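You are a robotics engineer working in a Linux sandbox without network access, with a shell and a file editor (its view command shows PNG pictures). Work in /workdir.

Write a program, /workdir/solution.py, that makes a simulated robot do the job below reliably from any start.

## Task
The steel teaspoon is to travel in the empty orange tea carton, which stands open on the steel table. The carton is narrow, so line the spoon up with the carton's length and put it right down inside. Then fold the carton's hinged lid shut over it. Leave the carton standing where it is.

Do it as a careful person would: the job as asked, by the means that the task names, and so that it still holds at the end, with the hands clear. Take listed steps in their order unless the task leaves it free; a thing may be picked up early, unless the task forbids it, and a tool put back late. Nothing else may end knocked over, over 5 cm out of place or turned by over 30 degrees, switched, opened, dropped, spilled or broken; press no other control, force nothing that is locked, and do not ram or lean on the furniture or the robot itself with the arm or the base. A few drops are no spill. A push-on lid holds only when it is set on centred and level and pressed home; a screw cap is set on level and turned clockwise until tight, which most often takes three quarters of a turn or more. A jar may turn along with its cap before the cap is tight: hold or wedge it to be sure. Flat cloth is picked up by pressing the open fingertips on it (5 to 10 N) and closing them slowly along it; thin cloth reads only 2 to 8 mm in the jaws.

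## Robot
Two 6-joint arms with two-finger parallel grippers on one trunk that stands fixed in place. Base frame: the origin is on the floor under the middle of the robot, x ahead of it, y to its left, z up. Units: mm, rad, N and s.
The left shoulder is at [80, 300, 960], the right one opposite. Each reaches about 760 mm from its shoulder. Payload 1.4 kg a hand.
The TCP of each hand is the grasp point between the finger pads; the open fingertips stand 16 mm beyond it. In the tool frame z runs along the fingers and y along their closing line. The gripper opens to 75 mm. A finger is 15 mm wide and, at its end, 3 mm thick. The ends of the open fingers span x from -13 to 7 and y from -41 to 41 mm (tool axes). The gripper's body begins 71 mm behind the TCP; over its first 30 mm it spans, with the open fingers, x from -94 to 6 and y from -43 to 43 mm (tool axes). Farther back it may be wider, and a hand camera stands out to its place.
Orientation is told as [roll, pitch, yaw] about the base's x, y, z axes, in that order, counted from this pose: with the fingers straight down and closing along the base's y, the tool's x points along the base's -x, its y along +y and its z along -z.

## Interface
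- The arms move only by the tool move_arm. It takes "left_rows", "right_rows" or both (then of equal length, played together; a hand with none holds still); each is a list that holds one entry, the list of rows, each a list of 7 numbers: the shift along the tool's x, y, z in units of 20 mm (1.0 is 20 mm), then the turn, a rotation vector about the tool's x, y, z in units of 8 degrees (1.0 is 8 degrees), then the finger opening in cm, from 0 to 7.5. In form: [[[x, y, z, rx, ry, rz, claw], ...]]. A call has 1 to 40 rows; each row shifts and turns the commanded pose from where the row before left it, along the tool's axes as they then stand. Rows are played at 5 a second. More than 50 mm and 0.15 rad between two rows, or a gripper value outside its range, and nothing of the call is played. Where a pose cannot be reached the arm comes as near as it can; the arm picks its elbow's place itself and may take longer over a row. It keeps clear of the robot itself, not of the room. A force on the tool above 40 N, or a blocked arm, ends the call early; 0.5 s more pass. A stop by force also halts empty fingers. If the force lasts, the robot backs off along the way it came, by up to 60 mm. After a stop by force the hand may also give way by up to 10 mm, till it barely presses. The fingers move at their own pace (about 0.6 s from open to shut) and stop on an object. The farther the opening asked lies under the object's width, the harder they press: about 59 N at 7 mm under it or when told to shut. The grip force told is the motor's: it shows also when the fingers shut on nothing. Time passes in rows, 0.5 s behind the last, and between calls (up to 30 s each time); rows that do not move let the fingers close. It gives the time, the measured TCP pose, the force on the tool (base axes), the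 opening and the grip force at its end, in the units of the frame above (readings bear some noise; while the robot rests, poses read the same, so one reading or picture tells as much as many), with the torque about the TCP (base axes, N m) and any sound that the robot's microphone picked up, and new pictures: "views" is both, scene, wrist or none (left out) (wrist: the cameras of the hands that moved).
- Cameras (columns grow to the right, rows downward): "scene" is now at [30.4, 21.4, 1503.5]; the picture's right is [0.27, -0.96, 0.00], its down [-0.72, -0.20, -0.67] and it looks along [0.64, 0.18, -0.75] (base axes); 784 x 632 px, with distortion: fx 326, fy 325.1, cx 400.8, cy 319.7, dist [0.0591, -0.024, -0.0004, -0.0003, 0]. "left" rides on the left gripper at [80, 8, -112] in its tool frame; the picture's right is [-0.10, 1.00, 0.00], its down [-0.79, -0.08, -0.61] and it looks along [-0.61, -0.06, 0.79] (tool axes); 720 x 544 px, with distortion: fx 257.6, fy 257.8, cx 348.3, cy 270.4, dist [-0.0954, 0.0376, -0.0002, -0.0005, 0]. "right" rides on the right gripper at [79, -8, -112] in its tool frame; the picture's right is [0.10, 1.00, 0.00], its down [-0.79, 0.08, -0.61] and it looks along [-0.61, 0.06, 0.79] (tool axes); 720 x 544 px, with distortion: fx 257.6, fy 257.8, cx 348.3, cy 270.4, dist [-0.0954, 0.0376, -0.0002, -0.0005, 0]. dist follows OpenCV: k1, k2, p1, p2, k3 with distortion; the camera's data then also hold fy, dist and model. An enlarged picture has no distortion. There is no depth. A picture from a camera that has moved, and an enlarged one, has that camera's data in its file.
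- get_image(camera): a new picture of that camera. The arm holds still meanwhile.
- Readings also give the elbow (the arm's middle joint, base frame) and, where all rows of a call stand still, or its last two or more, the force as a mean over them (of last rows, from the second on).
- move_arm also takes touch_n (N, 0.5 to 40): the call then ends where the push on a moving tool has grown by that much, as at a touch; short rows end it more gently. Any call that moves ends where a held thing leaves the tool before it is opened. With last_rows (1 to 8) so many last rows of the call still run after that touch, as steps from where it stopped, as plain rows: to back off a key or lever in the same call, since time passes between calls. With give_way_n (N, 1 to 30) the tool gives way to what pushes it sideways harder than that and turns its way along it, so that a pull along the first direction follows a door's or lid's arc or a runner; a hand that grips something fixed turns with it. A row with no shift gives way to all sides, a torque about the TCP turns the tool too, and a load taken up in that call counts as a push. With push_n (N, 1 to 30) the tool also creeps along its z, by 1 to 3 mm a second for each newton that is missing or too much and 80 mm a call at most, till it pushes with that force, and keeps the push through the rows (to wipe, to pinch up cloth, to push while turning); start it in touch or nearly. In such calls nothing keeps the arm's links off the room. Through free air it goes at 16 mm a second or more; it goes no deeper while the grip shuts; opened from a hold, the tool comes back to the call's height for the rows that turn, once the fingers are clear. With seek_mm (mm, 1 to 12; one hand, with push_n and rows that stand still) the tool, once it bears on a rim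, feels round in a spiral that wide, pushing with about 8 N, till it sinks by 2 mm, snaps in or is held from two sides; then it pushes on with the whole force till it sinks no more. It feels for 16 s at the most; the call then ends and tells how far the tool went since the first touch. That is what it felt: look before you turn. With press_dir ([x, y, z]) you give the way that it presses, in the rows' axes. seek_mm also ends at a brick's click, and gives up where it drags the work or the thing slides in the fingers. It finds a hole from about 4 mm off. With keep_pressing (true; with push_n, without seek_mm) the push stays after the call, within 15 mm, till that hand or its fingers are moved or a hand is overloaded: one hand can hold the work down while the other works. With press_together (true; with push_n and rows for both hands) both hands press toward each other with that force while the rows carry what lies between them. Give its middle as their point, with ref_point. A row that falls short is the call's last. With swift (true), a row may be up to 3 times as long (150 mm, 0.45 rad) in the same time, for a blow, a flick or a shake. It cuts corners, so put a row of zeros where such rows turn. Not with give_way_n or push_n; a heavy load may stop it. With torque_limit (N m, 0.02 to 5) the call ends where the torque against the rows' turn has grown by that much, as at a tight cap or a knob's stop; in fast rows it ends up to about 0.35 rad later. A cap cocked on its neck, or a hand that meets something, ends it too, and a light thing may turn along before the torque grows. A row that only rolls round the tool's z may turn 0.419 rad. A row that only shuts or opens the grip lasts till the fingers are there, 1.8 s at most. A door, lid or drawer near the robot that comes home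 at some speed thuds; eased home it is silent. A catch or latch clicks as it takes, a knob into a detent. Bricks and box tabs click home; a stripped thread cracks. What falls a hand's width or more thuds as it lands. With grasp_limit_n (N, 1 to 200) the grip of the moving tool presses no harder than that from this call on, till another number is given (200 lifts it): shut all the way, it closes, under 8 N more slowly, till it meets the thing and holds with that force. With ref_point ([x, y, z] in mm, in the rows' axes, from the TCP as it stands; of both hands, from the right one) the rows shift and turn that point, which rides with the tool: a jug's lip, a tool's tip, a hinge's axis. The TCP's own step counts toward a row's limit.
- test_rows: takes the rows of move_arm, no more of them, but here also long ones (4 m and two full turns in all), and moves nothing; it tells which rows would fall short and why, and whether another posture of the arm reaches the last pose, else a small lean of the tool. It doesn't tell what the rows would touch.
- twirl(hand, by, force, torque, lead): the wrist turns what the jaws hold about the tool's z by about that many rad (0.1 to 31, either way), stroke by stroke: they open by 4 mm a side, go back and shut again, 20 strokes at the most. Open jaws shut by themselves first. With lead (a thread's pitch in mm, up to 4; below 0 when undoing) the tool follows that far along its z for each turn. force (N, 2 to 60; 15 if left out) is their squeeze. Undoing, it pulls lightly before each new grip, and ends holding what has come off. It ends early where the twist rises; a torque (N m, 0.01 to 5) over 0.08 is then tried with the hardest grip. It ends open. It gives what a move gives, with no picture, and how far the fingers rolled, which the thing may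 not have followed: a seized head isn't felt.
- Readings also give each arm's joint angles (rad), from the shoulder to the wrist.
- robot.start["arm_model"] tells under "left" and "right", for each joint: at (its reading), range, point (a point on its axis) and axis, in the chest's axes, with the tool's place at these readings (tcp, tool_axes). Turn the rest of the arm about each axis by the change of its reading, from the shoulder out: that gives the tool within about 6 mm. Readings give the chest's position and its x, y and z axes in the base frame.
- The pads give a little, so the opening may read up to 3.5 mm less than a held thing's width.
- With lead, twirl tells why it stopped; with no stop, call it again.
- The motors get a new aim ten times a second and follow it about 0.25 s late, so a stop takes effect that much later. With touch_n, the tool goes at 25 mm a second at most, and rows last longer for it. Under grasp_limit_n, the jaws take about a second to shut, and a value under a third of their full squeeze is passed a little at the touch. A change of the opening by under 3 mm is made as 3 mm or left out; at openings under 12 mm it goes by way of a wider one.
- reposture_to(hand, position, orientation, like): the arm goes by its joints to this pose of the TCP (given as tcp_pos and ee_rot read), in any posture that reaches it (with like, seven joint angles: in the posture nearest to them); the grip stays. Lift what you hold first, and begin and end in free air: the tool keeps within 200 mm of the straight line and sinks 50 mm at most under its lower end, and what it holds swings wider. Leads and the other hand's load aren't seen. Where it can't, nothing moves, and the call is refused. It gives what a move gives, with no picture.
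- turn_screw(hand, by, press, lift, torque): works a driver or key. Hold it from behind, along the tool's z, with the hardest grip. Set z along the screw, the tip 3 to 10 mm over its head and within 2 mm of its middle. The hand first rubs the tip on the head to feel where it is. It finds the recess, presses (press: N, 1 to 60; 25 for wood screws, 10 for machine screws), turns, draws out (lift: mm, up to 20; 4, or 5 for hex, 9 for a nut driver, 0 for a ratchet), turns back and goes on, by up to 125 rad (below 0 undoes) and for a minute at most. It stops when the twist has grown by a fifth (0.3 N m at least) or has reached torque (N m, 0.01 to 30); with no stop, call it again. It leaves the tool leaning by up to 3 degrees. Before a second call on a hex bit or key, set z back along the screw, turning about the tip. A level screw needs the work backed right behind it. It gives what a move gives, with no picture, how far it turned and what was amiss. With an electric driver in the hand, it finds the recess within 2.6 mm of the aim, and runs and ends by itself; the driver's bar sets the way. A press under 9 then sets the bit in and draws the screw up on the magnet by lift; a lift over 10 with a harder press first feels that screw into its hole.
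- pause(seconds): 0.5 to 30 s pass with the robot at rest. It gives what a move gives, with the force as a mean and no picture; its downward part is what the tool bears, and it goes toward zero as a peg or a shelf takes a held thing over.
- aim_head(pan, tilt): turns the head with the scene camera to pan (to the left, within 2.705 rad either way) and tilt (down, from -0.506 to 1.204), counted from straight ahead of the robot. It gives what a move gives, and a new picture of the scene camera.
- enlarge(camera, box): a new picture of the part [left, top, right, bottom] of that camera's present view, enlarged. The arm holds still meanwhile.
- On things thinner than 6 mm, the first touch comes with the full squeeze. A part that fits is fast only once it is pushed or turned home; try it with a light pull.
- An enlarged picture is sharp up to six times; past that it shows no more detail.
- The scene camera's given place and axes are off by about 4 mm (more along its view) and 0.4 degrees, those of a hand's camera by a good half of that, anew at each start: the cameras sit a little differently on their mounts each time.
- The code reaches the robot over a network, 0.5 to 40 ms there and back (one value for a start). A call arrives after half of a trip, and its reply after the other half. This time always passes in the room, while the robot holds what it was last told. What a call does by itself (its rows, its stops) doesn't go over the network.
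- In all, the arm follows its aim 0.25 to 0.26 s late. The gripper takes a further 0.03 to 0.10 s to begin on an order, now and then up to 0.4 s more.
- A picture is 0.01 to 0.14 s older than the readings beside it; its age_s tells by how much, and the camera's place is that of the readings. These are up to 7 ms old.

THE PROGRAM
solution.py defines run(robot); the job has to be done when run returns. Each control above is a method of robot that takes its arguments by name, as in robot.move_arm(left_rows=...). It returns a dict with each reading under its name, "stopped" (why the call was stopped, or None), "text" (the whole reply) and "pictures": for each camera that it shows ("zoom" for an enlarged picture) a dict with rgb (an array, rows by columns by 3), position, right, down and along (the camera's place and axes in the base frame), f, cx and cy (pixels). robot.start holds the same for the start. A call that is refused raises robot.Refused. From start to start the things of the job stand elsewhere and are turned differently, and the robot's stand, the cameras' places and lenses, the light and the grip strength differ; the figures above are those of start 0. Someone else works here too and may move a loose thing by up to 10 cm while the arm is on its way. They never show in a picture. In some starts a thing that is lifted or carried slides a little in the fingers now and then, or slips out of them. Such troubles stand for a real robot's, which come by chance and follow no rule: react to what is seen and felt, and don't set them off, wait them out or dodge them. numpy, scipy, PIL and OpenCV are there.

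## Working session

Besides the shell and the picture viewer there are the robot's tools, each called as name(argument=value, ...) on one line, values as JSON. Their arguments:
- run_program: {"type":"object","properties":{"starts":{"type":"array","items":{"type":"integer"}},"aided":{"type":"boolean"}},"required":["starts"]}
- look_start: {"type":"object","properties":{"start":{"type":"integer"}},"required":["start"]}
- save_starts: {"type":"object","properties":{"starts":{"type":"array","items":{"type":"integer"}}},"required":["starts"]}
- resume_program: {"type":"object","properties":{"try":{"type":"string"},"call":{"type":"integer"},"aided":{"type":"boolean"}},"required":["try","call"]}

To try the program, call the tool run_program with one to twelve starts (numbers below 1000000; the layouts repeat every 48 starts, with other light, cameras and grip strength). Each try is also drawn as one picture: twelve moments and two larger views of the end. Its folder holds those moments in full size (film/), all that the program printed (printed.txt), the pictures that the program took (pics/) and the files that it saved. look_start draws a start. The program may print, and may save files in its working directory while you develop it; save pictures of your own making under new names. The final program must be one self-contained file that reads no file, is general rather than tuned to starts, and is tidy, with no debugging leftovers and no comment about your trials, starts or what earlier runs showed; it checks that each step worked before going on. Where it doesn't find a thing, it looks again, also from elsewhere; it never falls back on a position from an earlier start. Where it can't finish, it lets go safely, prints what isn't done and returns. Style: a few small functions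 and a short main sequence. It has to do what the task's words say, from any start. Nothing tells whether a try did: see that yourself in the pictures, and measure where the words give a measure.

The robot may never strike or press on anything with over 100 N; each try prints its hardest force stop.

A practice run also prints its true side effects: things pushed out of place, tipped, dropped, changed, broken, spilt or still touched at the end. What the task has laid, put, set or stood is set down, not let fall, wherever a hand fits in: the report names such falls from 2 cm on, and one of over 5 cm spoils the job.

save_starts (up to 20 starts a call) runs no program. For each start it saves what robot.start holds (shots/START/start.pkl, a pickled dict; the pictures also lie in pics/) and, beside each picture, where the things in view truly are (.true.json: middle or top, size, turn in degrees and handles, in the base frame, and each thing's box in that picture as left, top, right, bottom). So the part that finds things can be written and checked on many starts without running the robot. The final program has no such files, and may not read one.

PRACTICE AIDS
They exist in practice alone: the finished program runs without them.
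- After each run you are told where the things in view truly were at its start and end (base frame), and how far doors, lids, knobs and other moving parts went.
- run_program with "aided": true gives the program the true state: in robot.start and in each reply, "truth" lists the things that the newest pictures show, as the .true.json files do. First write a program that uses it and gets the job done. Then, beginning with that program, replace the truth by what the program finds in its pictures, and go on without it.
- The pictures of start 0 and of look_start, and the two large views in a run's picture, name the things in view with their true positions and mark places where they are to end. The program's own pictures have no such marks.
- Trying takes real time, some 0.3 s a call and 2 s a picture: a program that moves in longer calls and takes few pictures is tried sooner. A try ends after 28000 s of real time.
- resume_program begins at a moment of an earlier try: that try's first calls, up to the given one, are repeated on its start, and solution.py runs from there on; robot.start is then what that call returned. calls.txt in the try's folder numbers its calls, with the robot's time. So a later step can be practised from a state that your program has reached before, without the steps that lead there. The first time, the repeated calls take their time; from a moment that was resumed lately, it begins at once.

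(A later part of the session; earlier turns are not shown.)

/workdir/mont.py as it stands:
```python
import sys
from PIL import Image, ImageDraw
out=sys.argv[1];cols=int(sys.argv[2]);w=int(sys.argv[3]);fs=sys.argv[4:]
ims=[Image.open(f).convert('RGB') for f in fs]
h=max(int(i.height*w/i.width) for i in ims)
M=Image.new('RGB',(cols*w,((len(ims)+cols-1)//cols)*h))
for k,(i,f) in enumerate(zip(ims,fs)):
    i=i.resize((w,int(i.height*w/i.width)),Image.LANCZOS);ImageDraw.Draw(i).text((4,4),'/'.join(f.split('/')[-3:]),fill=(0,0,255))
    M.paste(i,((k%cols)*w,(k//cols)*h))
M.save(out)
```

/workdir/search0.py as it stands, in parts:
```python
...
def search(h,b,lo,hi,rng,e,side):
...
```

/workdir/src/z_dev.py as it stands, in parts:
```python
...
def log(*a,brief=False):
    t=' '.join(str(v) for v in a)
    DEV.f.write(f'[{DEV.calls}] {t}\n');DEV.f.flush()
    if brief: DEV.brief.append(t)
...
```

run_program(starts=[61,70,87,104,89,59], aided=true)

```text
start 61: the program ran to its end; ended at 327 s after 219 calls; force stops 0; side effects: none; picture: runs/032_start61/film.png
truly, at the start (base frame, mm): teaspoon middle [737.0, -118.0, 911.0], turned 106.0 degrees; tea box middle [587.0, 118.0, 954.0], turned -91.0 degrees; tea box lid middle [624.0, 117.0, 1036.0], turned to 105.0 degrees (shut 0.0, open 105.0); red jar lid middle [699.0, 400.0, 907.0], turned -90.0 degrees; can opener head middle [445.0, 643.0, 917.0], slid to -0.0 (shut 0.0, open 100.0); can opener crank middle [353.0, 643.0, 1017.0], turned to 0.0 degrees (shut 0.0, open 360.0)
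truly, at the end (base frame, mm): teaspoon middle [594.0, 122.0, 915.0], turned -104.0 degrees; tea box middle [586.0, 119.0, 954.0], turned -91.0 degrees; tea box lid middle [583.0, 119.0, 1007.0], turned to 3.4 degrees (shut 0.0, open 105.0); can opener crank middle [353.0, 643.0, 1017.0], turned to 0.0 degrees (shut 0.0, open 360.0); can opener head middle [445.0, 643.0, 917.0], slid to -0.0 (shut 0.0, open 100.0)
truly, parts that move: tea box lid turns from 0 (shut) to 105 (open) degrees: 105 at the start, 3.4 to 105 on the way, 3.4 at the end; can opener head slides from 0 (shut) to 100 (open) mm: -0 at the start, -0 to -0 on the way, -0 at the end; can opener crank turns from 0 (shut) to 360 (open) degrees: 0 at the start, 0 to 0 on the way, 0 at the end; silver drive wheel turns from 0 (shut) to 360 (open) degrees: 0 at the start, 0 to 0 on the way, 0 at the end
STAGE 247 r f180 s-10 p-40 l-42 k-30 | STAGE 119 r f0 s1 p-24 l0 k-15 | PICK 64 r f0 s-32 p-16 l0 k0 | ! the spoon was not caught | PICK 60 r f0 s-33 p8 l-14 k0 | DIP 57/4 | in [-3.0, 8.0, 11.0] 13 | FOLD r 21 | DONE lid 3.0 | cpu 47 calls 219

start 70: the program ran to its end; ended at 354 s after 236 calls; force stops 0; side effects: none; picture: runs/032_start70/film.png
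truly, at the start (base frame, mm): teaspoon middle [686.0, -66.0, 911.0], turned -103.0 degrees; tea box middle [573.0, 191.0, 954.0], turned -57.0 degrees; tea box lid middle [604.0, 211.0, 1036.0], turned to 105.0 degrees (shut 0.0, open 105.0); red jar lid middle [598.0, 407.0, 907.0], turned -90.0 degrees
truly, at the end (base frame, mm): tea box middle [658.0, 166.0, 954.0], turned -49.0 degrees; tea box lid middle [656.0, 163.0, 1005.0], turned to -0.0 degrees (shut 0.0, open 105.0); red jar lid middle [598.0, 407.0, 907.0], turned -90.0 degrees; can opener crank middle [203.0, 693.0, 1017.0], turned to 0.0 degrees (shut 0.0, open 360.0)
truly, parts that move: tea box lid turns from 0 (shut) to 105 (open) degrees: 105 at the start, -0 to 105 on the way, -0 at the end; can opener crank turns from 0 (shut) to 360 (open) degrees: 0 at the start, 0 to 0 on the way, 0 at the end
STAGE 154 r f0 s1 p48 l28 k-15 | PICK 57 l f0 s-37 p-16 l-14 k0 | ! the spoon is not held by its edges | STAGE 87 l f180 s1 p-8 l0 k0 | PICK 57 l f0 s-32 p-16 l0 k0 | DIP 56/5 | in [1.0, 11.0, 11.0] 18 | FOLD l 9 | DONE lid 0.0 | cpu 58 calls 236

start 87: the program ran to its end; ended at 369 s after 234 calls; force stops 0; side effects: none; picture: runs/032_start87/film.png
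truly, at the start (base frame, mm): teaspoon middle [770.0, -133.0, 911.0], turned 23.0 degrees; tea box middle [635.0, 43.0, 954.0], turned -83.0 degrees; tea box lid middle [672.0, 47.0, 1036.0], turned to 105.0 degrees (shut 0.0, open 105.0); silver drive wheel middle [270.0, 543.0, 953.0], turned to 0.0 degrees (shut 0.0, open 360.0); can opener head middle [245.0, 543.0, 917.0], slid to -0.0 (shut 0.0, open 100.0)
truly, at the end (base frame, mm): tea box middle [632.0, 41.0, 954.0], turned -82.0 degrees; tea box lid middle [630.0, 40.0, 1005.0], turned to -0.0 degrees (shut 0.0, open 105.0); can opener head middle [245.0, 543.0, 917.0], slid to -0.0 (shut 0.0, open 100.0)
truly, parts that move: tea box lid turns from 0 (shut) to 105 (open) degrees: 105 at the start, -0 to 105 on the way, -0 at the end; silver drive wheel turns from 0 (shut) to 360 (open) degrees: 0 at the start, 0 to 0 on the way, 0 at the end; can opener head slides from 0 (shut) to 100 (open) mm: -0 at the start, -0 to -0 on the way, -0 at the end
STAGE 172 r f180 s-56 p-48 l-14 k0 | ! the spoon slipped | STAGE 154 r f180 s-56 p-48 l14 k-15 | STAGE 123 r f180 s-56 p-48 l0 k0 | PICK 60 l f0 s-32 p-8 l0 k0 | ! the spoon was not caught | PICK 63 l f0 s-32 p-24 l-14 k0 | DIP 59/4 | in [2.0, 13.0, 11.0] 18 | FOLD l 21 | DONE lid 0.0 | cpu 63 calls 234

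start 104: the program ran to its end; ended at 310 s after 211 calls; force stops 0; side effects: none; picture: runs/032_start104/film.png
truly, at the start (base frame, mm): teaspoon middle [680.0, -126.0, 911.0], turned -26.0 degrees; tea box middle [635.0, 134.0, 954.0], turned 49.0 degrees; tea box lid middle [607.0, 159.0, 1036.0], turned to 105.0 degrees (shut 0.0, open 105.0); red jar lid middle [619.0, 450.0, 907.0], turned -90.0 degrees; can opener head middle [495.0, 693.0, 917.0], slid to -0.0 (shut 0.0, open 100.0); can opener crank middle [403.0, 693.0, 1017.0], turned to 0.0 degrees (shut 0.0, open 360.0)
truly, at the end (base frame, mm): tea box middle [637.0, 136.0, 954.0], turned 49.0 degrees; tea box lid middle [640.0, 135.0, 1005.0], turned to -0.0 degrees (shut 0.0, open 105.0); red jar lid middle [619.0, 450.0, 907.0], turned -90.0 degrees; can opener crank middle [403.0, 693.0, 1017.0], turned to 0.0 degrees (shut 0.0, open 360.0)
truly, parts that move: tea box lid turns from 0 (shut) to 105 (open) degrees: 105 at the start, -0 to 105 on the way, -0 at the end; can opener head slides from 0 (shut) to 100 (open) mm: -0 at the start, -0 to -0 on the way, -0 at the end; can opener crank turns from 0 (shut) to 360 (open) degrees: 0 at the start, 0 to 0 on the way, 0 at the end
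! the arms could not be measured against the ca | STAGE 144 r f180 s1 p-48 l7 k15 | PICK 82 r f0 s-32 p-8 l-7 k0 | DIP 67/7 | in [2.0, -4.0, 11.0] 0 | FOLD l 0 | DONE lid 1.5 | cpu 41 calls 211

start 89: the program ran to its end; ended at 279 s after 187 calls; force stops 0; side effects: none; picture: runs/032_start89/film.png
truly, at the start (base frame, mm): teaspoon middle [600.0, -75.0, 911.0], turned 60.0 degrees; tea box middle [547.0, 143.0, 954.0], turned 108.0 degrees; tea box lid middle [511.0, 132.0, 1036.0], turned to 105.0 degrees (shut 0.0, open 105.0); red jar lid middle [623.0, 400.0, 907.0], turned -90.0 degrees; can opener head middle [445.0, 643.0, 917.0], slid to -0.0 (shut 0.0, open 100.0); can opener crank middle [353.0, 643.0, 1017.0], turned to 0.0 degrees (shut 0.0, open 360.0)
truly, at the end (base frame, mm): tea box middle [548.0, 141.0, 954.0], turned 107.0 degrees; tea box lid middle [551.0, 142.0, 1005.0], turned to -0.0 degrees (shut 0.0, open 105.0); can opener crank middle [353.0, 643.0, 1017.0], turned to 0.0 degrees (shut 0.0, open 360.0); red jar lid middle [623.0, 400.0, 907.0], turned -90.0 degrees
truly, parts that move: tea box lid turns from 0 (shut) to 105 (open) degrees: 105 at the start, -0 to 105 on the way, -0 at the end; can opener head slides from 0 (shut) to 100 (open) mm: -0 at the start, -0 to -0 on the way, -0 at the end; can opener crank turns from 0 (shut) to 360 (open) degrees: 0 at the start, 0 to 0 on the way, 0 at the end; silver drive wheel turns from 0 (shut) to 360 (open) degrees: 0 at the start, 0 to 0 on the way, 0 at the end
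STAGE 172 r f180 s1 p-40 l0 k0 | ! the spoon was not caught | STAGE 157 r f180 s1 p-48 l0 k0 | PICK 109 l f180 s-33 p-40 l14 k0 | DIP 60/8 | in [-1.0, -11.0, 11.0] 5 | FOLD l 0 | DONE lid 0.0 | cpu 42 calls 187

start 59: the program ran to its end; ended at 252 s after 166 calls; force stops 0; side effects: none; picture: runs/032_start59/film.png
truly, at the start (base frame, mm): teaspoon middle [723.0, -144.0, 911.0], turned -13.0 degrees; tea box middle [553.0, 116.0, 954.0], turned 103.0 degrees; tea box lid middle [516.0, 108.0, 1036.0], turned to 105.0 degrees (shut 0.0, open 105.0); can opener head middle [345.0, 443.0, 917.0], slid to -0.0 (shut 0.0, open 100.0); silver drive wheel middle [370.0, 443.0, 953.0], turned to 0.0 degrees (shut 0.0, open 360.0); can opener crank middle [253.0, 443.0, 1017.0], turned to 0.0 degrees (shut 0.0, open 360.0); red jar lid middle [648.0, 317.0, 907.0], turned -90.0 degrees
truly, at the end (base frame, mm): teaspoon middle [555.0, 111.0, 915.0], turned 99.0 degrees; tea box middle [556.0, 113.0, 954.0], turned 103.0 degrees; tea box lid middle [558.0, 114.0, 1005.0], turned to -0.0 degrees (shut 0.0, open 105.0); can opener crank middle [253.0, 443.0, 1017.0], turned to 0.0 degrees (shut 0.0, open 360.0); can opener head middle [345.0, 443.0, 917.0], slid to -0.0 (shut 0.0, open 100.0); red jar lid middle [648.0, 317.0, 907.0], turned -90.0 degrees
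truly, parts that move: tea box lid turns from 0 (shut) to 105 (open) degrees: 105 at the start, -0 to 105 on the way, -0 at the end; can opener head slides from 0 (shut) to 100 (open) mm: -0 at the start, -0 to -0 on the way, -0 at the end; silver drive wheel turns from 0 (shut) to 360 (open) degrees: 0 at the start, 0 to 0 on the way, 0 at the end; can opener crank turns from 0 (shut) to 360 (open) degrees: 0 at the start, 0 to 0 on the way, 0 at the end
STAGE 132 r f180 s-42 p-48 l0 k0 | PICK 60 l f0 s-32 p0 l0 k0 | DIP 61/7 | in [-2.0, 1.0, 11.0] 5 | FOLD r 0 | DONE lid 0.0 | cpu 37 calls 166
```

```bash
cd /workdir && sed -n '/FOLD/,$p' runs/032_start61/log.txt | cut -c1-170; grep -h 'truly, parts\|DONE' runs/0{22,23,24,25,26,27,28,29,31,32}_*/log.txt | cut -d']' -f2 | sort | uniq -c
```

```text
[192] FOLD r 21
[193]    mv r 7 [313.0, -298.0, 1182.0] miss [1.5, 1.3, 1.3] 0.4 F [1.0, -0.0, 1.0] w 0.0  
[194]    mv r 22 [646.0, 39.0, 1075.0] miss [-0.4, 0.2, -4.6] 1.6 F [6.0, 2.0, 1.0] w 0.0  
[197] sight right o29 q0.95 0.91 tool off [-0.2, 6.7, -5.1, -0.2, 0.5, -0.4] carton [-5.5, 6.5, 2.7, -0.3, 0.6, -0.1]
[198]    mv r 7 [644.0, 38.0, 1042.0] miss [-1.5, -1.1, 3.8] 0.6 F [-5.0, -1.0, -0.0] w 0.0  
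[199]    mv r 2 [646.0, 38.0, 1041.0] miss [0.3, -0.2, 2.5] 0.1 F [4.0, 2.0, 1.0] w 0.0  
[200] new orange 0
[201]    mv r 3 [639.0, 42.0, 1026.0] miss [0.3, 0.6, -18.3] 1.7 F [-8.0, -4.0, -3.0] w 0.0  
[202]    mv r 6 [625.0, 41.0, 1047.0] miss [1.9, -0.5, -2.4] 0.4 F [7.0, 2.0, 0.0] w 0.0  
[203]    mv r 4 [615.0, 42.0, 1053.0] miss [2.3, 0.8, 1.4] 0.2 F [5.0, 2.0, 1.0] w 0.0  
[204]    mv r 4 [604.0, 42.0, 1053.0] miss [2.2, -0.0, 1.8] 0.3 F [7.0, 1.0, 1.0] w 0.0  
[205]    mv r 4 [591.0, 42.0, 1047.0] miss [-0.8, -0.0, -0.7] 0.2 F [7.0, 3.0, 0.0] w 0.0  
[206]    mv r 4 [582.0, 43.0, 1042.0] miss [-0.1, 0.5, 0.2] 0.3 F [11.0, 4.0, 1.0] w 0.0  
[207]    mv r 4 [575.0, 41.0, 1032.0] miss [0.0, -1.4, -0.7] 0.4 F [6.0, 2.0, 0.0] w 0.0  
[208]    mv r 4 [569.0, 43.0, 1024.0] miss [-1.1, 0.9, 0.7] 0.2 F [6.0, 2.0, -0.0] w 0.0  
[209]    mv r 5 [568.0, 42.0, 1020.0] miss [-0.8, -0.1, 3.9] 0.4 F [5.0, 3.0, 0.0] w 0.0  
[210]    mv r 2 [567.0, 42.0, 1019.0] miss [-1.0, -0.0, 5.6] 0.4 F [2.0, 1.0, 0.0] w 0.0  
[211]    mv r 2 [567.0, 42.0, 1017.0] miss [-2.2, -0.7, 6.2] 0.4 F [-3.0, -1.0, -1.0] w 0.0  
[212]    mv r 2 [566.0, 42.0, 1017.0] miss [-2.6, -0.6, 9.3] 0.7 F [0.0, -1.0, -0.0] w 0.0  
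[213]    mv r 2 [566.0, 42.0, 1016.0] miss [-2.7, -0.6, 11.5] 1.0 F [-6.0, -3.0, -1.0] w 0.0  
[214]    mv r 2 [567.0, 43.0, 1017.0] miss [-2.4, -0.2, 15.0] 1.5 F [-6.0, -3.0, -0.0] w 0.0  
[215]    mv r 2 [567.0, 43.0, 1016.0] miss [-2.2, -0.2, 17.3] 1.9 F [0.0, -0.0, 2.0] w 0.0  
[215] touch [5.6, 3.2, 3.3, 2.5, 3.0, 2.3] tool axes [-2.3, 1.1, -0.4, -0.1, -0.0, -0.5]
[216]    mv r 8 [563.0, 41.0, 1047.0] miss [-0.7, 0.4, -6.7] 0.7 F [3.0, 1.0, -1.0] w 0.0  
[217]    mv r 20 [313.0, -297.0, 1189.0] miss [3.0, 3.1, 1.7] 0.7 F [0.0, 1.0, -2.0] w 0.0  
[219] carton o30 q0.84 lid 3.0 [579.1, 114.9, 911.2] [4.2, -6.8, 7.2, 0.0, 0.0, -1.0]
[219] DONE lid 3.0
[219] cpu 47 calls 219
     29  DONE lid 0.0
     21  DONE lid 1.5
      2  DONE lid 3.0
```

```bash
cd /workdir && for s in 61 70 87 89; do echo == $s; grep -v ' mv ' runs/032_start$s/log.txt | grep -v 'carton o\|sight \|orange\|fold' | cut -c1-150 | grep -B7 -A3 '! '; done
```

```text
== 61
[107] spoon head o17 q0.71 [0.71, 0.54, 0.38, 0.41] [540.4, -155.9] err [-1.6, -0.5, 0.0] yaw -0.7 tilt est 3 true 0
[107] (dir 64 best 54 n1001) [540.0, -156.0] yaw 78 roll -3
[107] PICK 64 r f0 s-32 p-16 l0 k0
[112] spoon wrist o19 q0.77 [0.77] [537.1, -149.7] err [-4.7, 5.7, -0.8] yaw -0.2 tilt est 1 true 0
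[112] ease 0 lean 0 f0 s-32 p-16 l0 k0 roll -1
[119] touch [-1.0, -2.0, -2.1] tool axes [-0.4, -0.8, 2.1, 0.2, -0.1, 0.1]
[121] width 0.0
[121] ! the spoon was not caught
[126] spoon head o21 q0.65 [0.65, 0.53, 0.47, 0.43] [571.8, -224.5] err [-1.4, -1.9, 0.0] yaw -0.2 tilt est 14 true 13
[126] (dir 60 best 54 n1001) [571.0, -224.0] yaw 80 roll -14
[126] PICK 60 r f0 s-33 p8 l-14 k0
== 70
[80] (dir 57 best 53 n1001) [417.0, 128.0] yaw -92 roll -15
[80] PICK 57 l f0 s-37 p-16 l-14 k0
[85] spoon wrist o15 q0.74 [0.74] [416.3, 124.7] err [-2.0, -2.8, -0.7] yaw -0.2 tilt est 16 true 13
[85] ease 0 lean -14 f0 s-37 p-16 l-14 k0 roll -16
[92] touch [-1.2, -1.3, -1.4] tool axes [-0.0, -1.3, 1.1, -0.3, -0.2, 0.0]
[96] touch [-0.6, -0.8, -1.0] tool axes [0.1, -2.2, 0.6, -0.1, -0.0, -0.1]
[98] width 1.6
[100] ! the spoon is not held by its edges
[101] lay [464.0, 110.0] -85 0 lean 0
[108] touch [6.4, 6.2, 6.1] tool axes [3.3, -1.4, -5.4, 0.5, 0.8, 0.3]
[116] spoon head o17 q0.75 [0.75, 0.53, 0.47, 0.45] [485.6, 113.4] err [-0.8, -1.4, -0.0] yaw 0.1 tilt est 1 true 5
== 87
[34] spoon head o09 q0.60 [0.6, 0.49, 0.37, 0.41] [765.4, -133.2] err [1.7, 1.1, -0.0] yaw 0.5 tilt est 4 true 0
[34] (dir inf best 60 n1001) [765.0, -133.0] yaw 23 roll -4
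[34] STAGE 172 r f180 s-56 p-48 l-14 k0
[39] spoon wrist o11 q0.67 [0.67] [762.3, -133.9] err [-1.4, 0.2, 1.4] yaw 0.7 tilt est 2 true 0
[39] ease 43 lean -7 f180 s-56 p-48 l-7 k0 roll -2
[47] touch [0.2, -0.8, -1.0] tool axes [0.1, 0.1, 1.3, -0.1, -0.1, -0.0]
[49] STOP stopped in row 9 (right hand): the held thing left the tool; the commanded pose is now the measured one
[49] ! the spoon slipped
[54] spoon head o13 q0.72 [0.72, 0.49, 0.41, 0.42] [752.0, -146.4] err [2.2, 0.8, 0.0] yaw 0.3 tilt est 16 true 18
[54] (dir inf best 60 n1001) [752.0, -147.0] yaw 25 roll 16
[54] STAGE 154 r f180 s-56 p-48 l14 k-15
--
[124] spoon head o21 q0.66 [0.66, 0.43, 0.43, 0.43] [521.9, 211.1] err [2.0, 1.1, -0.0] yaw -0.1 tilt est 2 true 0
[124] (dir 60 best 60 n1001) [522.0, 211.0] yaw 54 roll -2
[124] PICK 60 l f0 s-32 p-8 l0 k0
[129] spoon wrist o23 q0.78 [0.78] [521.8, 209.8] err [1.9, -0.2, -1.9] yaw -0.5 tilt est 2 true 0
[129] ease 0 lean 0 f0 s-32 p-8 l0 k0 roll -2
[136] touch [-1.3, -1.4, -1.4] tool axes [-0.9, -0.1, 1.3, 0.4, -0.1, 0.1]
[138] width 0.3
[138] ! the spoon was not caught
[143] spoon head o25 q0.67 [0.67, 0.57, 0.56, 0.52] [456.6, 211.6] err [1.6, 0.7, -0.0] yaw -0.1 tilt est 16 true 13
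[143] (dir 63 best 60 n1001) [456.0, 212.0] yaw 43 roll -16
[143] PICK 63 l f0 s-32 p-24 l-14 k0
== 89
[39] spoon head o10 q0.71 [0.71, 0.48, 0.38, 0.46] [606.0, -76.1] err [3.8, 0.8, -0.0] yaw -0.2 tilt est 2 true 0
[39] (dir inf best 57 n1001) [606.0, -76.0] yaw 59 roll -2
[39] STAGE 172 r f180 s1 p-40 l0 k0
[44] spoon wrist o12 q0.71 [0.71] [603.6, -76.0] err [1.3, 1.0, -6.3] yaw 0.5 tilt est 3 true 0
[44] ease 3 lean 0 f180 s1 p-40 l0 k0 roll -3
[54] touch [1.2, -4.2, -8.1, -8.1, -8.6] tool axes [6.4, 0.6, 5.9, -0.7, 0.7, 0.4]
[56] width 0.0
[56] ! the spoon was not caught
[61] spoon head o14 q0.68 [0.68, 0.54, 0.4, 0.39] [659.5, -132.8] err [4.5, 0.8, 0.0] yaw 0.3 tilt est 16 true 13
[61] (dir inf best 57 n1001) [659.0, -133.0] yaw 56 roll -16
[61] STAGE 157 r f180 s1 p-48 l0 k0
```

```bash
cd /workdir && grep '\[11[3-9]\]\|\[12[01]\]' runs/032_start61/log.txt | cut -c1-170; echo; grep '\[13[0-8]\]' runs/032_start87/log.txt | cut -c1-170; echo;  grep '\[4[5-9]\]\|\[5[0-6]\]' runs/032_start89/log.txt | cut -c1-170; cat runs/032_start89/printed.txt | head -5; sed -n '44,57p' runs/032_start89/calls.txt | cut -c1-200
```

```text
[113]    mv r 3 [532.0, -189.0, 989.0] miss [-1.3, -0.2, 2.2] 0.3 F [-3.0, -0.0, -1.0] w 22.5  
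[114]    mv r 7 [532.0, -183.0, 952.0] miss [0.1, -0.8, 5.6] 0.7 F [-2.0, 0.0, 0.0] w 22.5  
[115]    mv r 3 [532.0, -182.0, 940.0] miss [0.4, 0.3, 3.6] 0.3 F [-1.0, -1.0, 0.0] w 22.5  
[116]    mv r 3 [531.0, -183.0, 930.0] miss [-0.0, -0.1, 1.7] 0.2 F [1.0, -0.0, 2.0] w 22.5  
[117]    mv r 4 [529.0, -183.0, 920.0] miss [-1.2, 0.2, -0.9] 0.3 F [-6.0, -1.0, -0.0] w 22.5  
[118]    mv r 2 [530.0, -182.0, 918.0] miss [-0.5, 0.4, 1.0] 0.2 F [-5.0, -1.0, 1.0] w 22.5  
[119]    mv r 2 [530.0, -182.0, 918.0] miss [-0.3, 0.4, 3.8] 0.5 F [-3.0, -0.0, 1.0] w 22.5  
[119] touch [-1.0, -2.0, -2.1] tool axes [-0.4, -0.8, 2.1, 0.2, -0.1, 0.1]
[120]    mv r 7 [528.0, -182.0, 918.0] miss [-1.9, 1.1, 3.9] 0.2 F [0.0, -1.0, 3.0] w 0.0  
[121]    mv r 9 [531.0, -182.0, 972.0] miss [0.0, 0.7, -14.0] 1.7 F [2.0, -1.0, -1.0] w 0.0  
[121] width 0.0
[121] ! the spoon was not caught

[130]    mv l 3 [513.0, 197.0, 997.0] miss [1.4, 2.4, 3.4] 0.3 F [-4.0, 2.0, -2.0] w 21.0  
[131]    mv l 8 [510.0, 187.0, 953.0] miss [5.6, 3.3, 6.4] 1.3 F [-0.0, -0.0, 1.0] w 21.0  
[132]    mv l 3 [506.0, 186.0, 941.0] miss [1.7, 1.8, 3.8] 0.6 F [-2.0, 2.0, 0.0] w 21.0  
[133]    mv l 3 [503.0, 185.0, 930.0] miss [-0.4, 0.8, 1.0] 0.3 F [-1.0, 1.0, 0.0] w 21.0  
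[134]    mv l 4 [502.0, 184.0, 919.0] miss [-0.6, -0.5, -1.2] 0.2 F [-5.0, 2.0, -1.0] w 21.0  
[135]    mv l 2 [502.0, 184.0, 919.0] miss [-0.2, -0.2, 1.6] 0.0 F [-6.0, 3.0, -1.0] w 21.0  
[136]    mv l 2 [502.0, 184.0, 919.0] miss [0.0, -0.7, 4.6] 0.4 F [-3.0, 1.0, 3.0] w 21.0  
[136] touch [-1.3, -1.4, -1.4] tool axes [-0.9, -0.1, 1.3, 0.4, -0.1, 0.1]
[137]    mv l 7 [503.0, 183.0, 919.0] miss [0.7, -1.0, 4.5] 0.5 F [-2.0, 1.0, 3.0] w 0.3  
[138]    mv l 9 [505.0, 183.0, 972.0] miss [1.0, -0.8, -14.9] 2.0 F [1.0, 0.0, -1.0] w 0.3  
[138] width 0.3
[138] ! the spoon was not caught

[45]    mv r 7 [604.0, -74.0, 990.0] miss [-1.5, 0.9, 6.5] 1.0 F [1.0, 1.0, 2.0] w 38.9  
[46]    mv r 3 [603.0, -73.0, 986.0] miss [-1.5, 1.6, 2.3] 0.3 F [-1.0, -1.0, -0.0] w 20.9  
[47]    mv r 7 [604.0, -73.0, 953.0] miss [-1.3, 2.1, 8.4] 1.0 F [-5.0, -1.0, -0.0] w 20.9  
[48]    mv r 3 [605.0, -74.0, 939.0] miss [-0.4, 0.9, 3.1] 0.4 F [-6.0, -2.0, -0.0] w 20.9  
[49]    mv r 3 [605.0, -75.0, 929.0] miss [0.0, 0.3, 0.9] 0.1 F [0.0, 0.0, 2.0] w 20.9  
[50]    mv r 4 [606.0, -76.0, 921.0] miss [1.6, -0.5, 1.2] 0.2 F [-3.0, 0.0, 1.0] w 20.9  
[51]    mv r 2 [605.0, -76.0, 916.0] miss [0.9, -0.4, -1.3] 0.1 F [2.0, 1.0, 1.0] w 20.9  
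[52]    mv r 2 [603.0, -76.0, 912.0] miss [-0.8, -0.8, -2.3] 0.6 F [-8.0, -2.0, -2.0] w 20.9  
[53]    mv r 2 [603.0, -76.0, 912.0] miss [-0.0, -0.5, 0.7] 0.2 F [7.0, 1.0, 4.0] w 20.9  
[54]    mv r 2 [603.0, -76.0, 912.0] miss [-0.3, -0.4, 3.2] 0.3 F [-4.0, -0.0, 2.0] w 20.9  
[54] touch [1.2, -4.2, -8.1, -8.1, -8.6] tool axes [6.4, 0.6, 5.9, -0.7, 0.7, 0.4]
[55]    mv r 7 [605.0, -76.0, 912.0] miss [2.0, -0.4, 3.6] 0.8 F [5.0, 1.0, 4.0] w 0.0  
[56]    mv r 9 [605.0, -76.0, 966.0] miss [1.3, -0.5, -18.9] 2.0 F [-1.0, -0.0, -2.0] w 0.0  
[56] width 0.0
[56] ! the spoon was not caught
STAGE 172 r f180 s1 p-40 l0 k0 | ! the spoon was not caught | STAGE 157 r f180 s1 p-48 l0 k0 | PICK 109 l f180 s-33 p-40 l14 k0 | DIP 60/8 | in [-1.0, -11.0, 11.0] 5 | FOLD l 0 | DONE lid 0.0 | cpu 42 calls 187
44 78.1 s enlarge
45 80.3 s move_arm
46 82.8 s move_arm
47 84.7 s move_arm
48 85.8 s move_arm
49 87.0 s move_arm
50 88.3 s move_arm
51 89.2 s move_arm
52 90.2 s move_arm
53 91.1 s move_arm
54 92.0 s move_arm
55 94.8 s move_arm
56 97.1 s move_arm
57 100.8 s move_arm
```

```bash
cd /workdir && grep -v ' mv ' runs/032_start104/log.txt | cut -c1-170 | head -36; grep 'fold' runs/032_start61/log.txt
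```

```text
[4] carton o01 q0.92 lid 105.0 [632.1, 136.5, 904.9] [-0.0, 3.8, 0.9, 0.0, 0.0, 0.3]
[8] sight left o02 q0.62 0.52 tool off [-5.5, -22.2, -18.5, -6.2, 3.6, 0.6] carton [12.3, -21.3, -19.4, -5.5, -3.4, 3.1]
[9] new orange 0
[13] sight left o03 q0.74 0.68 tool off [-7.3, 13.6, -2.1, 5.1, 5.5, 4.5] carton [-5.8, -32.2, -7.8, -8.7, 0.8, -0.5]
[14] new orange 0
[18] sight left o04 q0.79 0.79 tool off [-22.4, 3.8, -22.5, 1.5, 2.8, -0.1] carton [9.8, -13.9, -27.6, -2.1, -2.2, 1.2]
[22] sight left o05 q0.68 0.62 tool off [-4.4, -2.0, -10.1, -4.8, -0.5, 0.8] carton [2.3, -18.6, 2.0, -4.7, -1.3, 0.6]
[23] new orange 0
[27] sight left o06 q0.76 0.73 tool off [12.0, -10.6, -11.0, -4.2, -3.0, -0.2] carton [-2.9, 2.4, -6.2, 5.2, -0.3, 0.2]
[28] new orange 0
[32] sight left o07 q0.74 0.61 tool off [9.3, 4.0, -6.0, 0.2, -2.1, -0.7] carton [-1.4, -1.7, -1.7, 2.1, -0.6, 0.3]
[33] new orange 0
[37] sight left o08 q0.63 0.56 tool off [3.9, 2.6, -3.9, -1.2, 6.7, 2.6] carton [20.0, -22.9, 9.3, -5.2, -3.0, 4.1]
[38] new orange 0
[43] sight right o09 q0.95 0.93 tool off [8.8, 12.9, 10.5, -3.5, 0.6, -1.4] carton [9.7, 1.2, 22.3, -0.6, -3.6, -1.3]
[47] sight right o10 q0.97 0.88 tool off [0.3, 2.3, -2.6, -0.7, 0.4, 0.2] carton [-2.2, -1.8, -3.9, -0.1, 0.8, -0.4]
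[51] sight right o11 q0.92 0.91 tool off [3.1, 3.4, -1.9, -0.5, 0.4, 0.3] carton [5.7, 3.3, 2.7, -0.1, -0.5, 0.5]
[54] carton o12 q0.92 lid 105.0 [632.1, 136.5, 904.9] [-0.0, 3.8, 0.9, 0.0, 0.0, 0.3]
[54] ! the arms could not be measured against the ca
[56] carton o13 q0.91 lid 105.0 [632.1, 136.5, 904.9] [-0.0, 3.8, 0.9, 0.0, 0.0, 0.3]
[60] sight left o14 q0.91 0.91 tool off [-3.7, 8.6, 2.2, -1.9, 2.3, -1.4] carton [8.9, -10.5, 9.2, -1.4, -3.0, 0.5]
[64] sight left o15 q0.93 0.94 tool off [2.7, 0.2, 2.4, 0.6, 0.3, 0.5] carton [-2.7, -3.6, 2.9, -0.8, -0.0, 0.2]
[68] sight left o16 q0.87 0.82 tool off [-0.5, -3.6, 1.1, 0.3, 0.1, 0.3] carton [3.6, 2.1, 0.6, -0.1, -0.0, 0.4]
[73] sight right o17 q0.97 0.93 tool off [9.3, 13.3, 10.4, -3.5, 0.6, -1.3] carton [10.0, 1.4, 22.9, -0.6, -3.5, -1.2]
[77] sight right o18 q0.84 0.93 tool off [1.7, 0.7, -2.9, -0.7, 0.1, -0.0] carton [-0.8, -0.0, -3.7, 0.2, 0.7, 0.2]
[81] sight right o19 q0.89 0.88 tool off [1.4, 2.8, -1.1, -0.6, 0.1, 0.1] carton [5.1, 1.3, 2.6, -0.1, -0.6, 0.2]
[84] carton o20 q0.92 lid 105.0 [632.1, 136.5, 904.9] [-0.0, 3.8, 0.9, 0.0, 0.0, 0.3]
[86] spoon head o21 q0.68 [0.68, 0.51, 0.48, 0.51] [680.8, -125.0] err [1.6, -1.7, -0.0] yaw -0.1 tilt est 2 true 0
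[86] (dir inf best 61 n1001) [681.0, -125.0] yaw -26 roll -2
[86] STAGE 144 r f180 s1 p-48 l7 k15
[91] spoon wrist o23 q0.69 [0.69] [670.8, -125.6] err [-8.3, -1.9, -2.0] yaw -0.1 tilt est 5 true 0
[91] ease 6 lean 7 f180 s-10 p-48 l7 k0 roll -5
[101] touch [0.9, 1.2, -3.5, -3.6, -3.7] tool axes [2.7, -0.5, 2.6, 0.2, 0.3, -0.2]
[103] width 5.8
[103] lay [595.0, -136.0] 78 0 lean 0
[111] touch [0.1, -2.2, -2.8, -2.8] tool axes [1.3, -1.5, 2.8, -0.2, -0.4, 0.0]
[192] fold l 24 [-38.0, 43.0, 115.0, 39.0, -39.0, 29.0, -5.0, -2.0]
[192] fold r 21 [58.0, 44.0, 90.0, -40.0, -11.0, 14.0, -3.0, -2.0]
```

```bash
cd /workdir && python mont.py view/a.png 4 400 runs/032_start104/o0[2-6]_*.jpg runs/032_start104/o1[4-6]_*.jpg; sed -n '1,22p' runs/032_start104/log.txt | cut -c1-150;  grep '\[5[5-9]\]\|\[6[01]\]' runs/032_start104/log.txt | cut -c1-150
```

```text
[1]    mv l 12 [321.0, 300.0, 1177.0] miss [1.9, -0.1, -1.0] 0.3 F [3.0, -1.0, 2.0] w 39.1  
[2]    mv r 12 [321.0, -299.0, 1176.0] miss [1.9, 0.7, -2.5] 0.3 F [1.0, -0.0, -1.0] w 39.1  
[4] carton o01 q0.92 lid 105.0 [632.1, 136.5, 904.9] [-0.0, 3.8, 0.9, 0.0, 0.0, 0.3]
[5]    mv l 13 [571.0, 191.0, 1126.0] miss [-2.5, 3.5, 2.3] 0.6 F [-6.0, 0.0, -4.0] w 39.1  
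[8] sight left o02 q0.62 0.52 tool off [-5.5, -22.2, -18.5, -6.2, 3.6, 0.6] carton [12.3, -21.3, -19.4, -5.5, -3.4, 3.1]
[9] new orange 0
[10]    mv l 26 [593.0, 132.0, 1155.0] miss [-2.3, 3.1, 4.9] 0.9 F [-4.0, 2.0, -1.0] w 39.1  
[13] sight left o03 q0.74 0.68 tool off [-7.3, 13.6, -2.1, 5.1, 5.5, 4.5] carton [-5.8, -32.2, -7.8, -8.7, 0.8, -0.5]
[14] new orange 0
[15]    mv l 13 [564.0, 172.0, 1131.0] miss [1.8, -0.9, -6.3] 1.0 F [6.0, -3.0, 3.0] w 39.1  
[18] sight left o04 q0.79 0.79 tool off [-22.4, 3.8, -22.5, 1.5, 2.8, -0.1] carton [9.8, -13.9, -27.6, -2.1, -2.2, 1.2]
[19]    mv l 16 [524.0, 217.0, 1093.0] miss [-1.0, -1.6, 4.4] 1.0 F [-4.0, -1.0, -3.0] w 39.1  
[22] sight left o05 q0.68 0.62 tool off [-4.4, -2.0, -10.1, -4.8, -0.5, 0.8] carton [2.3, -18.6, 2.0, -4.7, -1.3, 0.6]
[23] new orange 0
[24]    mv l 28 [581.0, 174.0, 1136.0] miss [-1.2, 4.2, 3.7] 0.8 F [-5.0, 2.0, -4.0] w 39.1  
[27] sight left o06 q0.76 0.73 tool off [12.0, -10.6, -11.0, -4.2, -3.0, -0.2] carton [-2.9, 2.4, -6.2, 5.2, -0.3, 0.2]
[28] new orange 0
[29]    mv l 10 [587.0, 156.0, 1151.0] miss [-1.6, 2.0, 0.4] 0.4 F [4.0, -1.0, 2.0] w 39.1  
[32] sight left o07 q0.74 0.61 tool off [9.3, 4.0, -6.0, 0.2, -2.1, -0.7] carton [-1.4, -1.7, -1.7, 2.1, -0.6, 0.3]
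[33] new orange 0
[34]    mv l 13 [568.0, 167.0, 1125.0] miss [0.3, -0.0, -6.9] 1.2 F [5.0, -1.0, 2.0] w 39.1  
[37] sight left o08 q0.63 0.56 tool off [3.9, 2.6, -3.9, -1.2, 6.7, 2.6] carton [20.0, -22.9, 9.3, -5.2, -3.0, 4.1]
[56] carton o13 q0.91 lid 105.0 [632.1, 136.5, 904.9] [-0.0, 3.8, 0.9, 0.0, 0.0, 0.3]
[57]    mv l 13 [576.0, 200.0, 1122.0] miss [-2.8, 3.5, 0.0] 0.7 F [-8.0, -0.0, -5.0] w 39.1  
[60] sight left o14 q0.91 0.91 tool off [-3.7, 8.6, 2.2, -1.9, 2.3, -1.4] carton [8.9, -10.5, 9.2, -1.4, -3.0, 0.5]
[61]    mv l 27 [546.0, 126.0, 1135.0] miss [-0.0, 1.9, 3.7] 1.1 F [-2.0, 3.0, -3.0] w 39.1  
```

View /workdir/view/a.png

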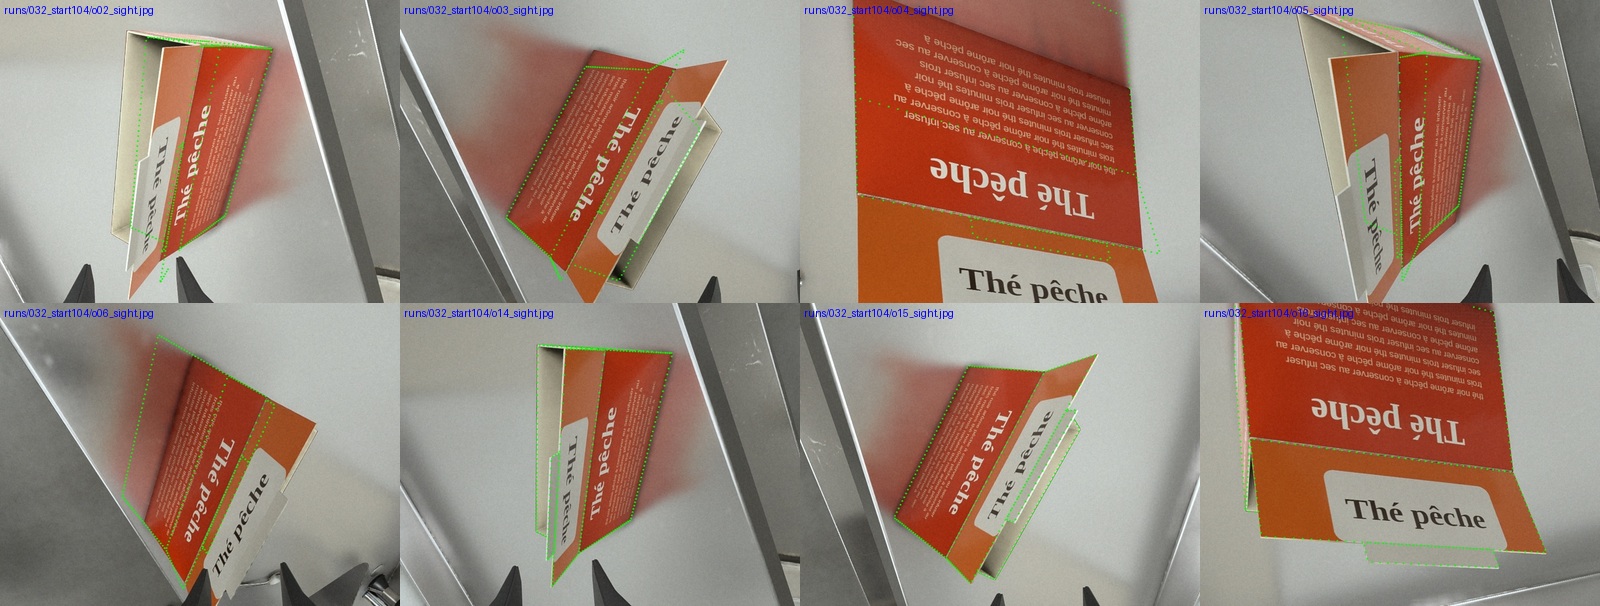

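```bash
cd /workdir && cat > /tmp/s.py <<'E'
import glob,re,numpy as np
n=0;Q=[]
for f in sorted(glob.glob('runs/02[2-9]_*/log.txt')+glob.glob('runs/03*/log.txt')):
    for l in open(f):
        m=re.search(r'sight (\w+) (o\d+) q(\S+) (\S+) tool off (\[.*?\]) carton (\[.*?\])',l)
        if m:
            n+=1;q=float(m[4]);t=np.array(eval(m[5]));Q.append(q)
            if q<0.78 or np.abs(t[:3]).max()>17 or np.abs(t[3:]).max()>5: print(f[5:-8],l.split()[0],m[1],m[2],m[3],q,m[5])
print(n,np.percentile(Q,[1,5,10,25,50]))
E
python /tmp/s.py
```

```text
022_start13 [25] right o06 0.31 0.3 [-13.2, -5.9, -17.0, 3.8, 1.5, -4.4]
022_start17 [8] left o02 0.50 0.33 [-20.2, -18.3, -13.7, -5.6, 7.9, 4.8]
022_start24 [21] right o05 0.69 0.58 [8.6, -15.1, -12.8, -7.4, 3.1, -3.8]
022_start24 [26] right o06 0.68 0.84 [6.2, -18.8, 10.1, 4.7, 1.4, -0.1]
022_start8 [8] left o02 0.63 0.55 [6.9, -22.3, -16.5, -6.7, 2.3, 0.3]
022_start8 [26] right o06 0.95 0.95 [17.6, 11.0, 6.3, -3.0, -0.1, -1.5]
023_start11 [21] right o05 0.63 0.53 [10.2, -21.8, -6.5, -6.6, 1.5, -4.4]
023_start41 [21] right o05 0.79 0.69 [16.9, -13.0, -22.8, -5.9, -2.2, -1.1]
023_start41 [26] right o06 0.71 0.68 [-8.7, 10.4, -13.8, 3.3, 2.4, 2.3]
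023_start41 [31] right o07 0.71 0.5 [-12.4, -5.5, -22.0, 1.0, 4.2, 0.8]
023_start41 [36] right o08 0.87 0.94 [10.7, 18.5, 15.1, -5.7, 0.4, 0.1]
023_start41 [173] left o29 0.95 0.72 [1.2, 0.8, 4.3, 0.0, -1.0, 0.1]
023_start47 [25] right o06 0.45 0.41 [-7.5, 7.5, 13.3, -5.2, 3.2, 2.1]
024_start38 [8] left o02 0.95 0.92 [-5.3, -5.6, -19.6, 4.6, -4.4, 1.3]
024_start38 [21] right o05 0.54 0.55 [3.8, -27.9, -16.7, -10.4, -0.1, -0.5]
024_start4 [29] right o07 0.83 0.76 [-2.9, -3.7, 0.8, -0.1, 0.3, -0.0]
024_start42 [8] left o02 0.84 0.65 [12.3, 3.7, -3.5, 0.5, -1.7, 3.7]
024_start42 [13] left o03 0.63 0.58 [6.4, 20.2, 8.2, 5.2, -6.3, 2.8]
024_start42 [18] left o04 0.61 0.51 [-6.5, 24.7, -1.7, 4.7, -2.7, 3.1]
024_start42 [23] left o05 0.51 0.43 [3.2, -23.8, -11.9, -3.9, 0.3, -2.5]
025_start42 [8] left o02 0.81 0.75 [12.2, 3.8, -3.1, 0.5, -1.8, 3.7]
026_start6 [21] right o05 0.61 0.56 [-1.8, -22.9, -11.3, -5.8, 0.1, -1.2]
026_start9 [8] left o02 0.93 0.87 [5.9, 17.6, 13.5, -4.9, 1.8, -1.9]
026_start9 [231] left o31 0.75 0.73 [-1.4, 6.3, -1.4, 0.4, -0.7, -0.1]
028_start27 [8] left o02 0.86 0.99 [7.3, -6.9, 10.3, -0.6, -1.3, 5.7]
028_start31 [29] right o07 0.81 0.76 [-0.0, -3.7, -0.7, -0.7, 0.4, 0.4]
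029_start34 [16] left o04 0.92 0.77 [0.7, -2.1, -0.7, -0.1, -0.1, 0.2]
029_start34 [212] left o33 0.76 0.76 [-0.5, 3.2, 0.0, 0.4, -0.0, -0.1]
029_start44 [21] right o05 0.61 0.45 [-16.8, -14.8, 15.9, -6.7, 5.5, -3.5]
029_start44 [309] right o44 0.83 0.75 [-1.0, -1.1, -4.0, 0.3, -0.4, 0.4]
030_start25 [21] right o05 0.60 0.47 [2.9, -22.9, -28.1, 1.9, -0.3, -1.5]
030_start25 [26] right o06 0.63 0.56 [-8.2, 20.1, -3.6, 8.4, 5.6, -0.7]
030_start25 [31] right o07 0.80 0.84 [18.0, -6.2, -1.2, -1.1, 3.1, -3.2]
030_start27 [8] left o02 0.89 0.98 [7.0, -7.1, 10.5, -0.6, -1.2, 5.7]
031_start56 [21] right o05 0.86 0.92 [12.7, 12.4, 20.6, -3.0, -1.3, -1.1]
031_start56 [443] left o76 0.87 0.77 [-4.3, -0.3, 2.0, -0.2, -0.2, -0.2]
031_start61 [21] right o05 0.93 0.84 [-4.5, 3.3, -10.6, 2.4, 0.0, 5.1]
031_start61 [25] right o06 0.33 0.36 [-16.2, -7.3, -16.1, 0.4, 4.0, -2.3]
031_start61 [47] right o12 0.92 0.84 [-6.0, 5.6, -9.8, 2.4, -0.4, 5.1]
031_start72 [16] left o04 0.75 0.72 [3.6, 0.2, 0.9, 0.1, -0.4, 0.3]
031_start72 [21] left o05 0.77 0.75 [-0.8, 2.1, 0.2, 0.5, 0.0, -0.2]
031_start72 [26] right o06 0.66 0.53 [24.9, -17.8, -17.0, -1.7, 0.5, -1.8]
031_start72 [31] right o07 0.68 0.81 [-7.2, -21.1, 11.0, 4.5, 1.0, 0.7]
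032_start104 [8] left o02 0.62 0.52 [-5.5, -22.2, -18.5, -6.2, 3.6, 0.6]
032_start104 [13] left o03 0.74 0.68 [-7.3, 13.6, -2.1, 5.1, 5.5, 4.5]
032_start104 [18] left o04 0.79 0.79 [-22.4, 3.8, -22.5, 1.5, 2.8, -0.1]
032_start104 [22] left o05 0.68 0.62 [-4.4, -2.0, -10.1, -4.8, -0.5, 0.8]
032_start104 [27] left o06 0.76 0.73 [12.0, -10.6, -11.0, -4.2, -3.0, -0.2]
032_start104 [32] left o07 0.74 0.61 [9.3, 4.0, -6.0, 0.2, -2.1, -0.7]
032_start104 [37] left o08 0.63 0.56 [3.9, 2.6, -3.9, -1.2, 6.7, 2.6]
032_start59 [8] left o02 0.70 0.75 [1.8, -1.5, -6.0, 1.8, -2.6, 0.3]
032_start59 [16] left o04 0.65 0.77 [-1.3, -2.1, -1.2, 0.1, 0.1, -0.0]
032_start59 [21] right o05 0.65 0.6 [-1.4, -15.6, -24.7, 1.6, 2.4, -6.2]
032_start59 [26] right o06 0.65 0.51 [-12.1, 19.9, -5.3, 4.8, 4.1, 0.4]
032_start89 [21] right o05 0.59 0.44 [19.2, -8.2, -1.4, -8.5, 0.4, 0.7]
032_start89 [26] right o06 0.58 0.84 [-11.9, -22.6, 14.9, 5.0, 0.4, 2.4]
495 [0.4394 0.671  0.79   0.84   0.89  ]
```

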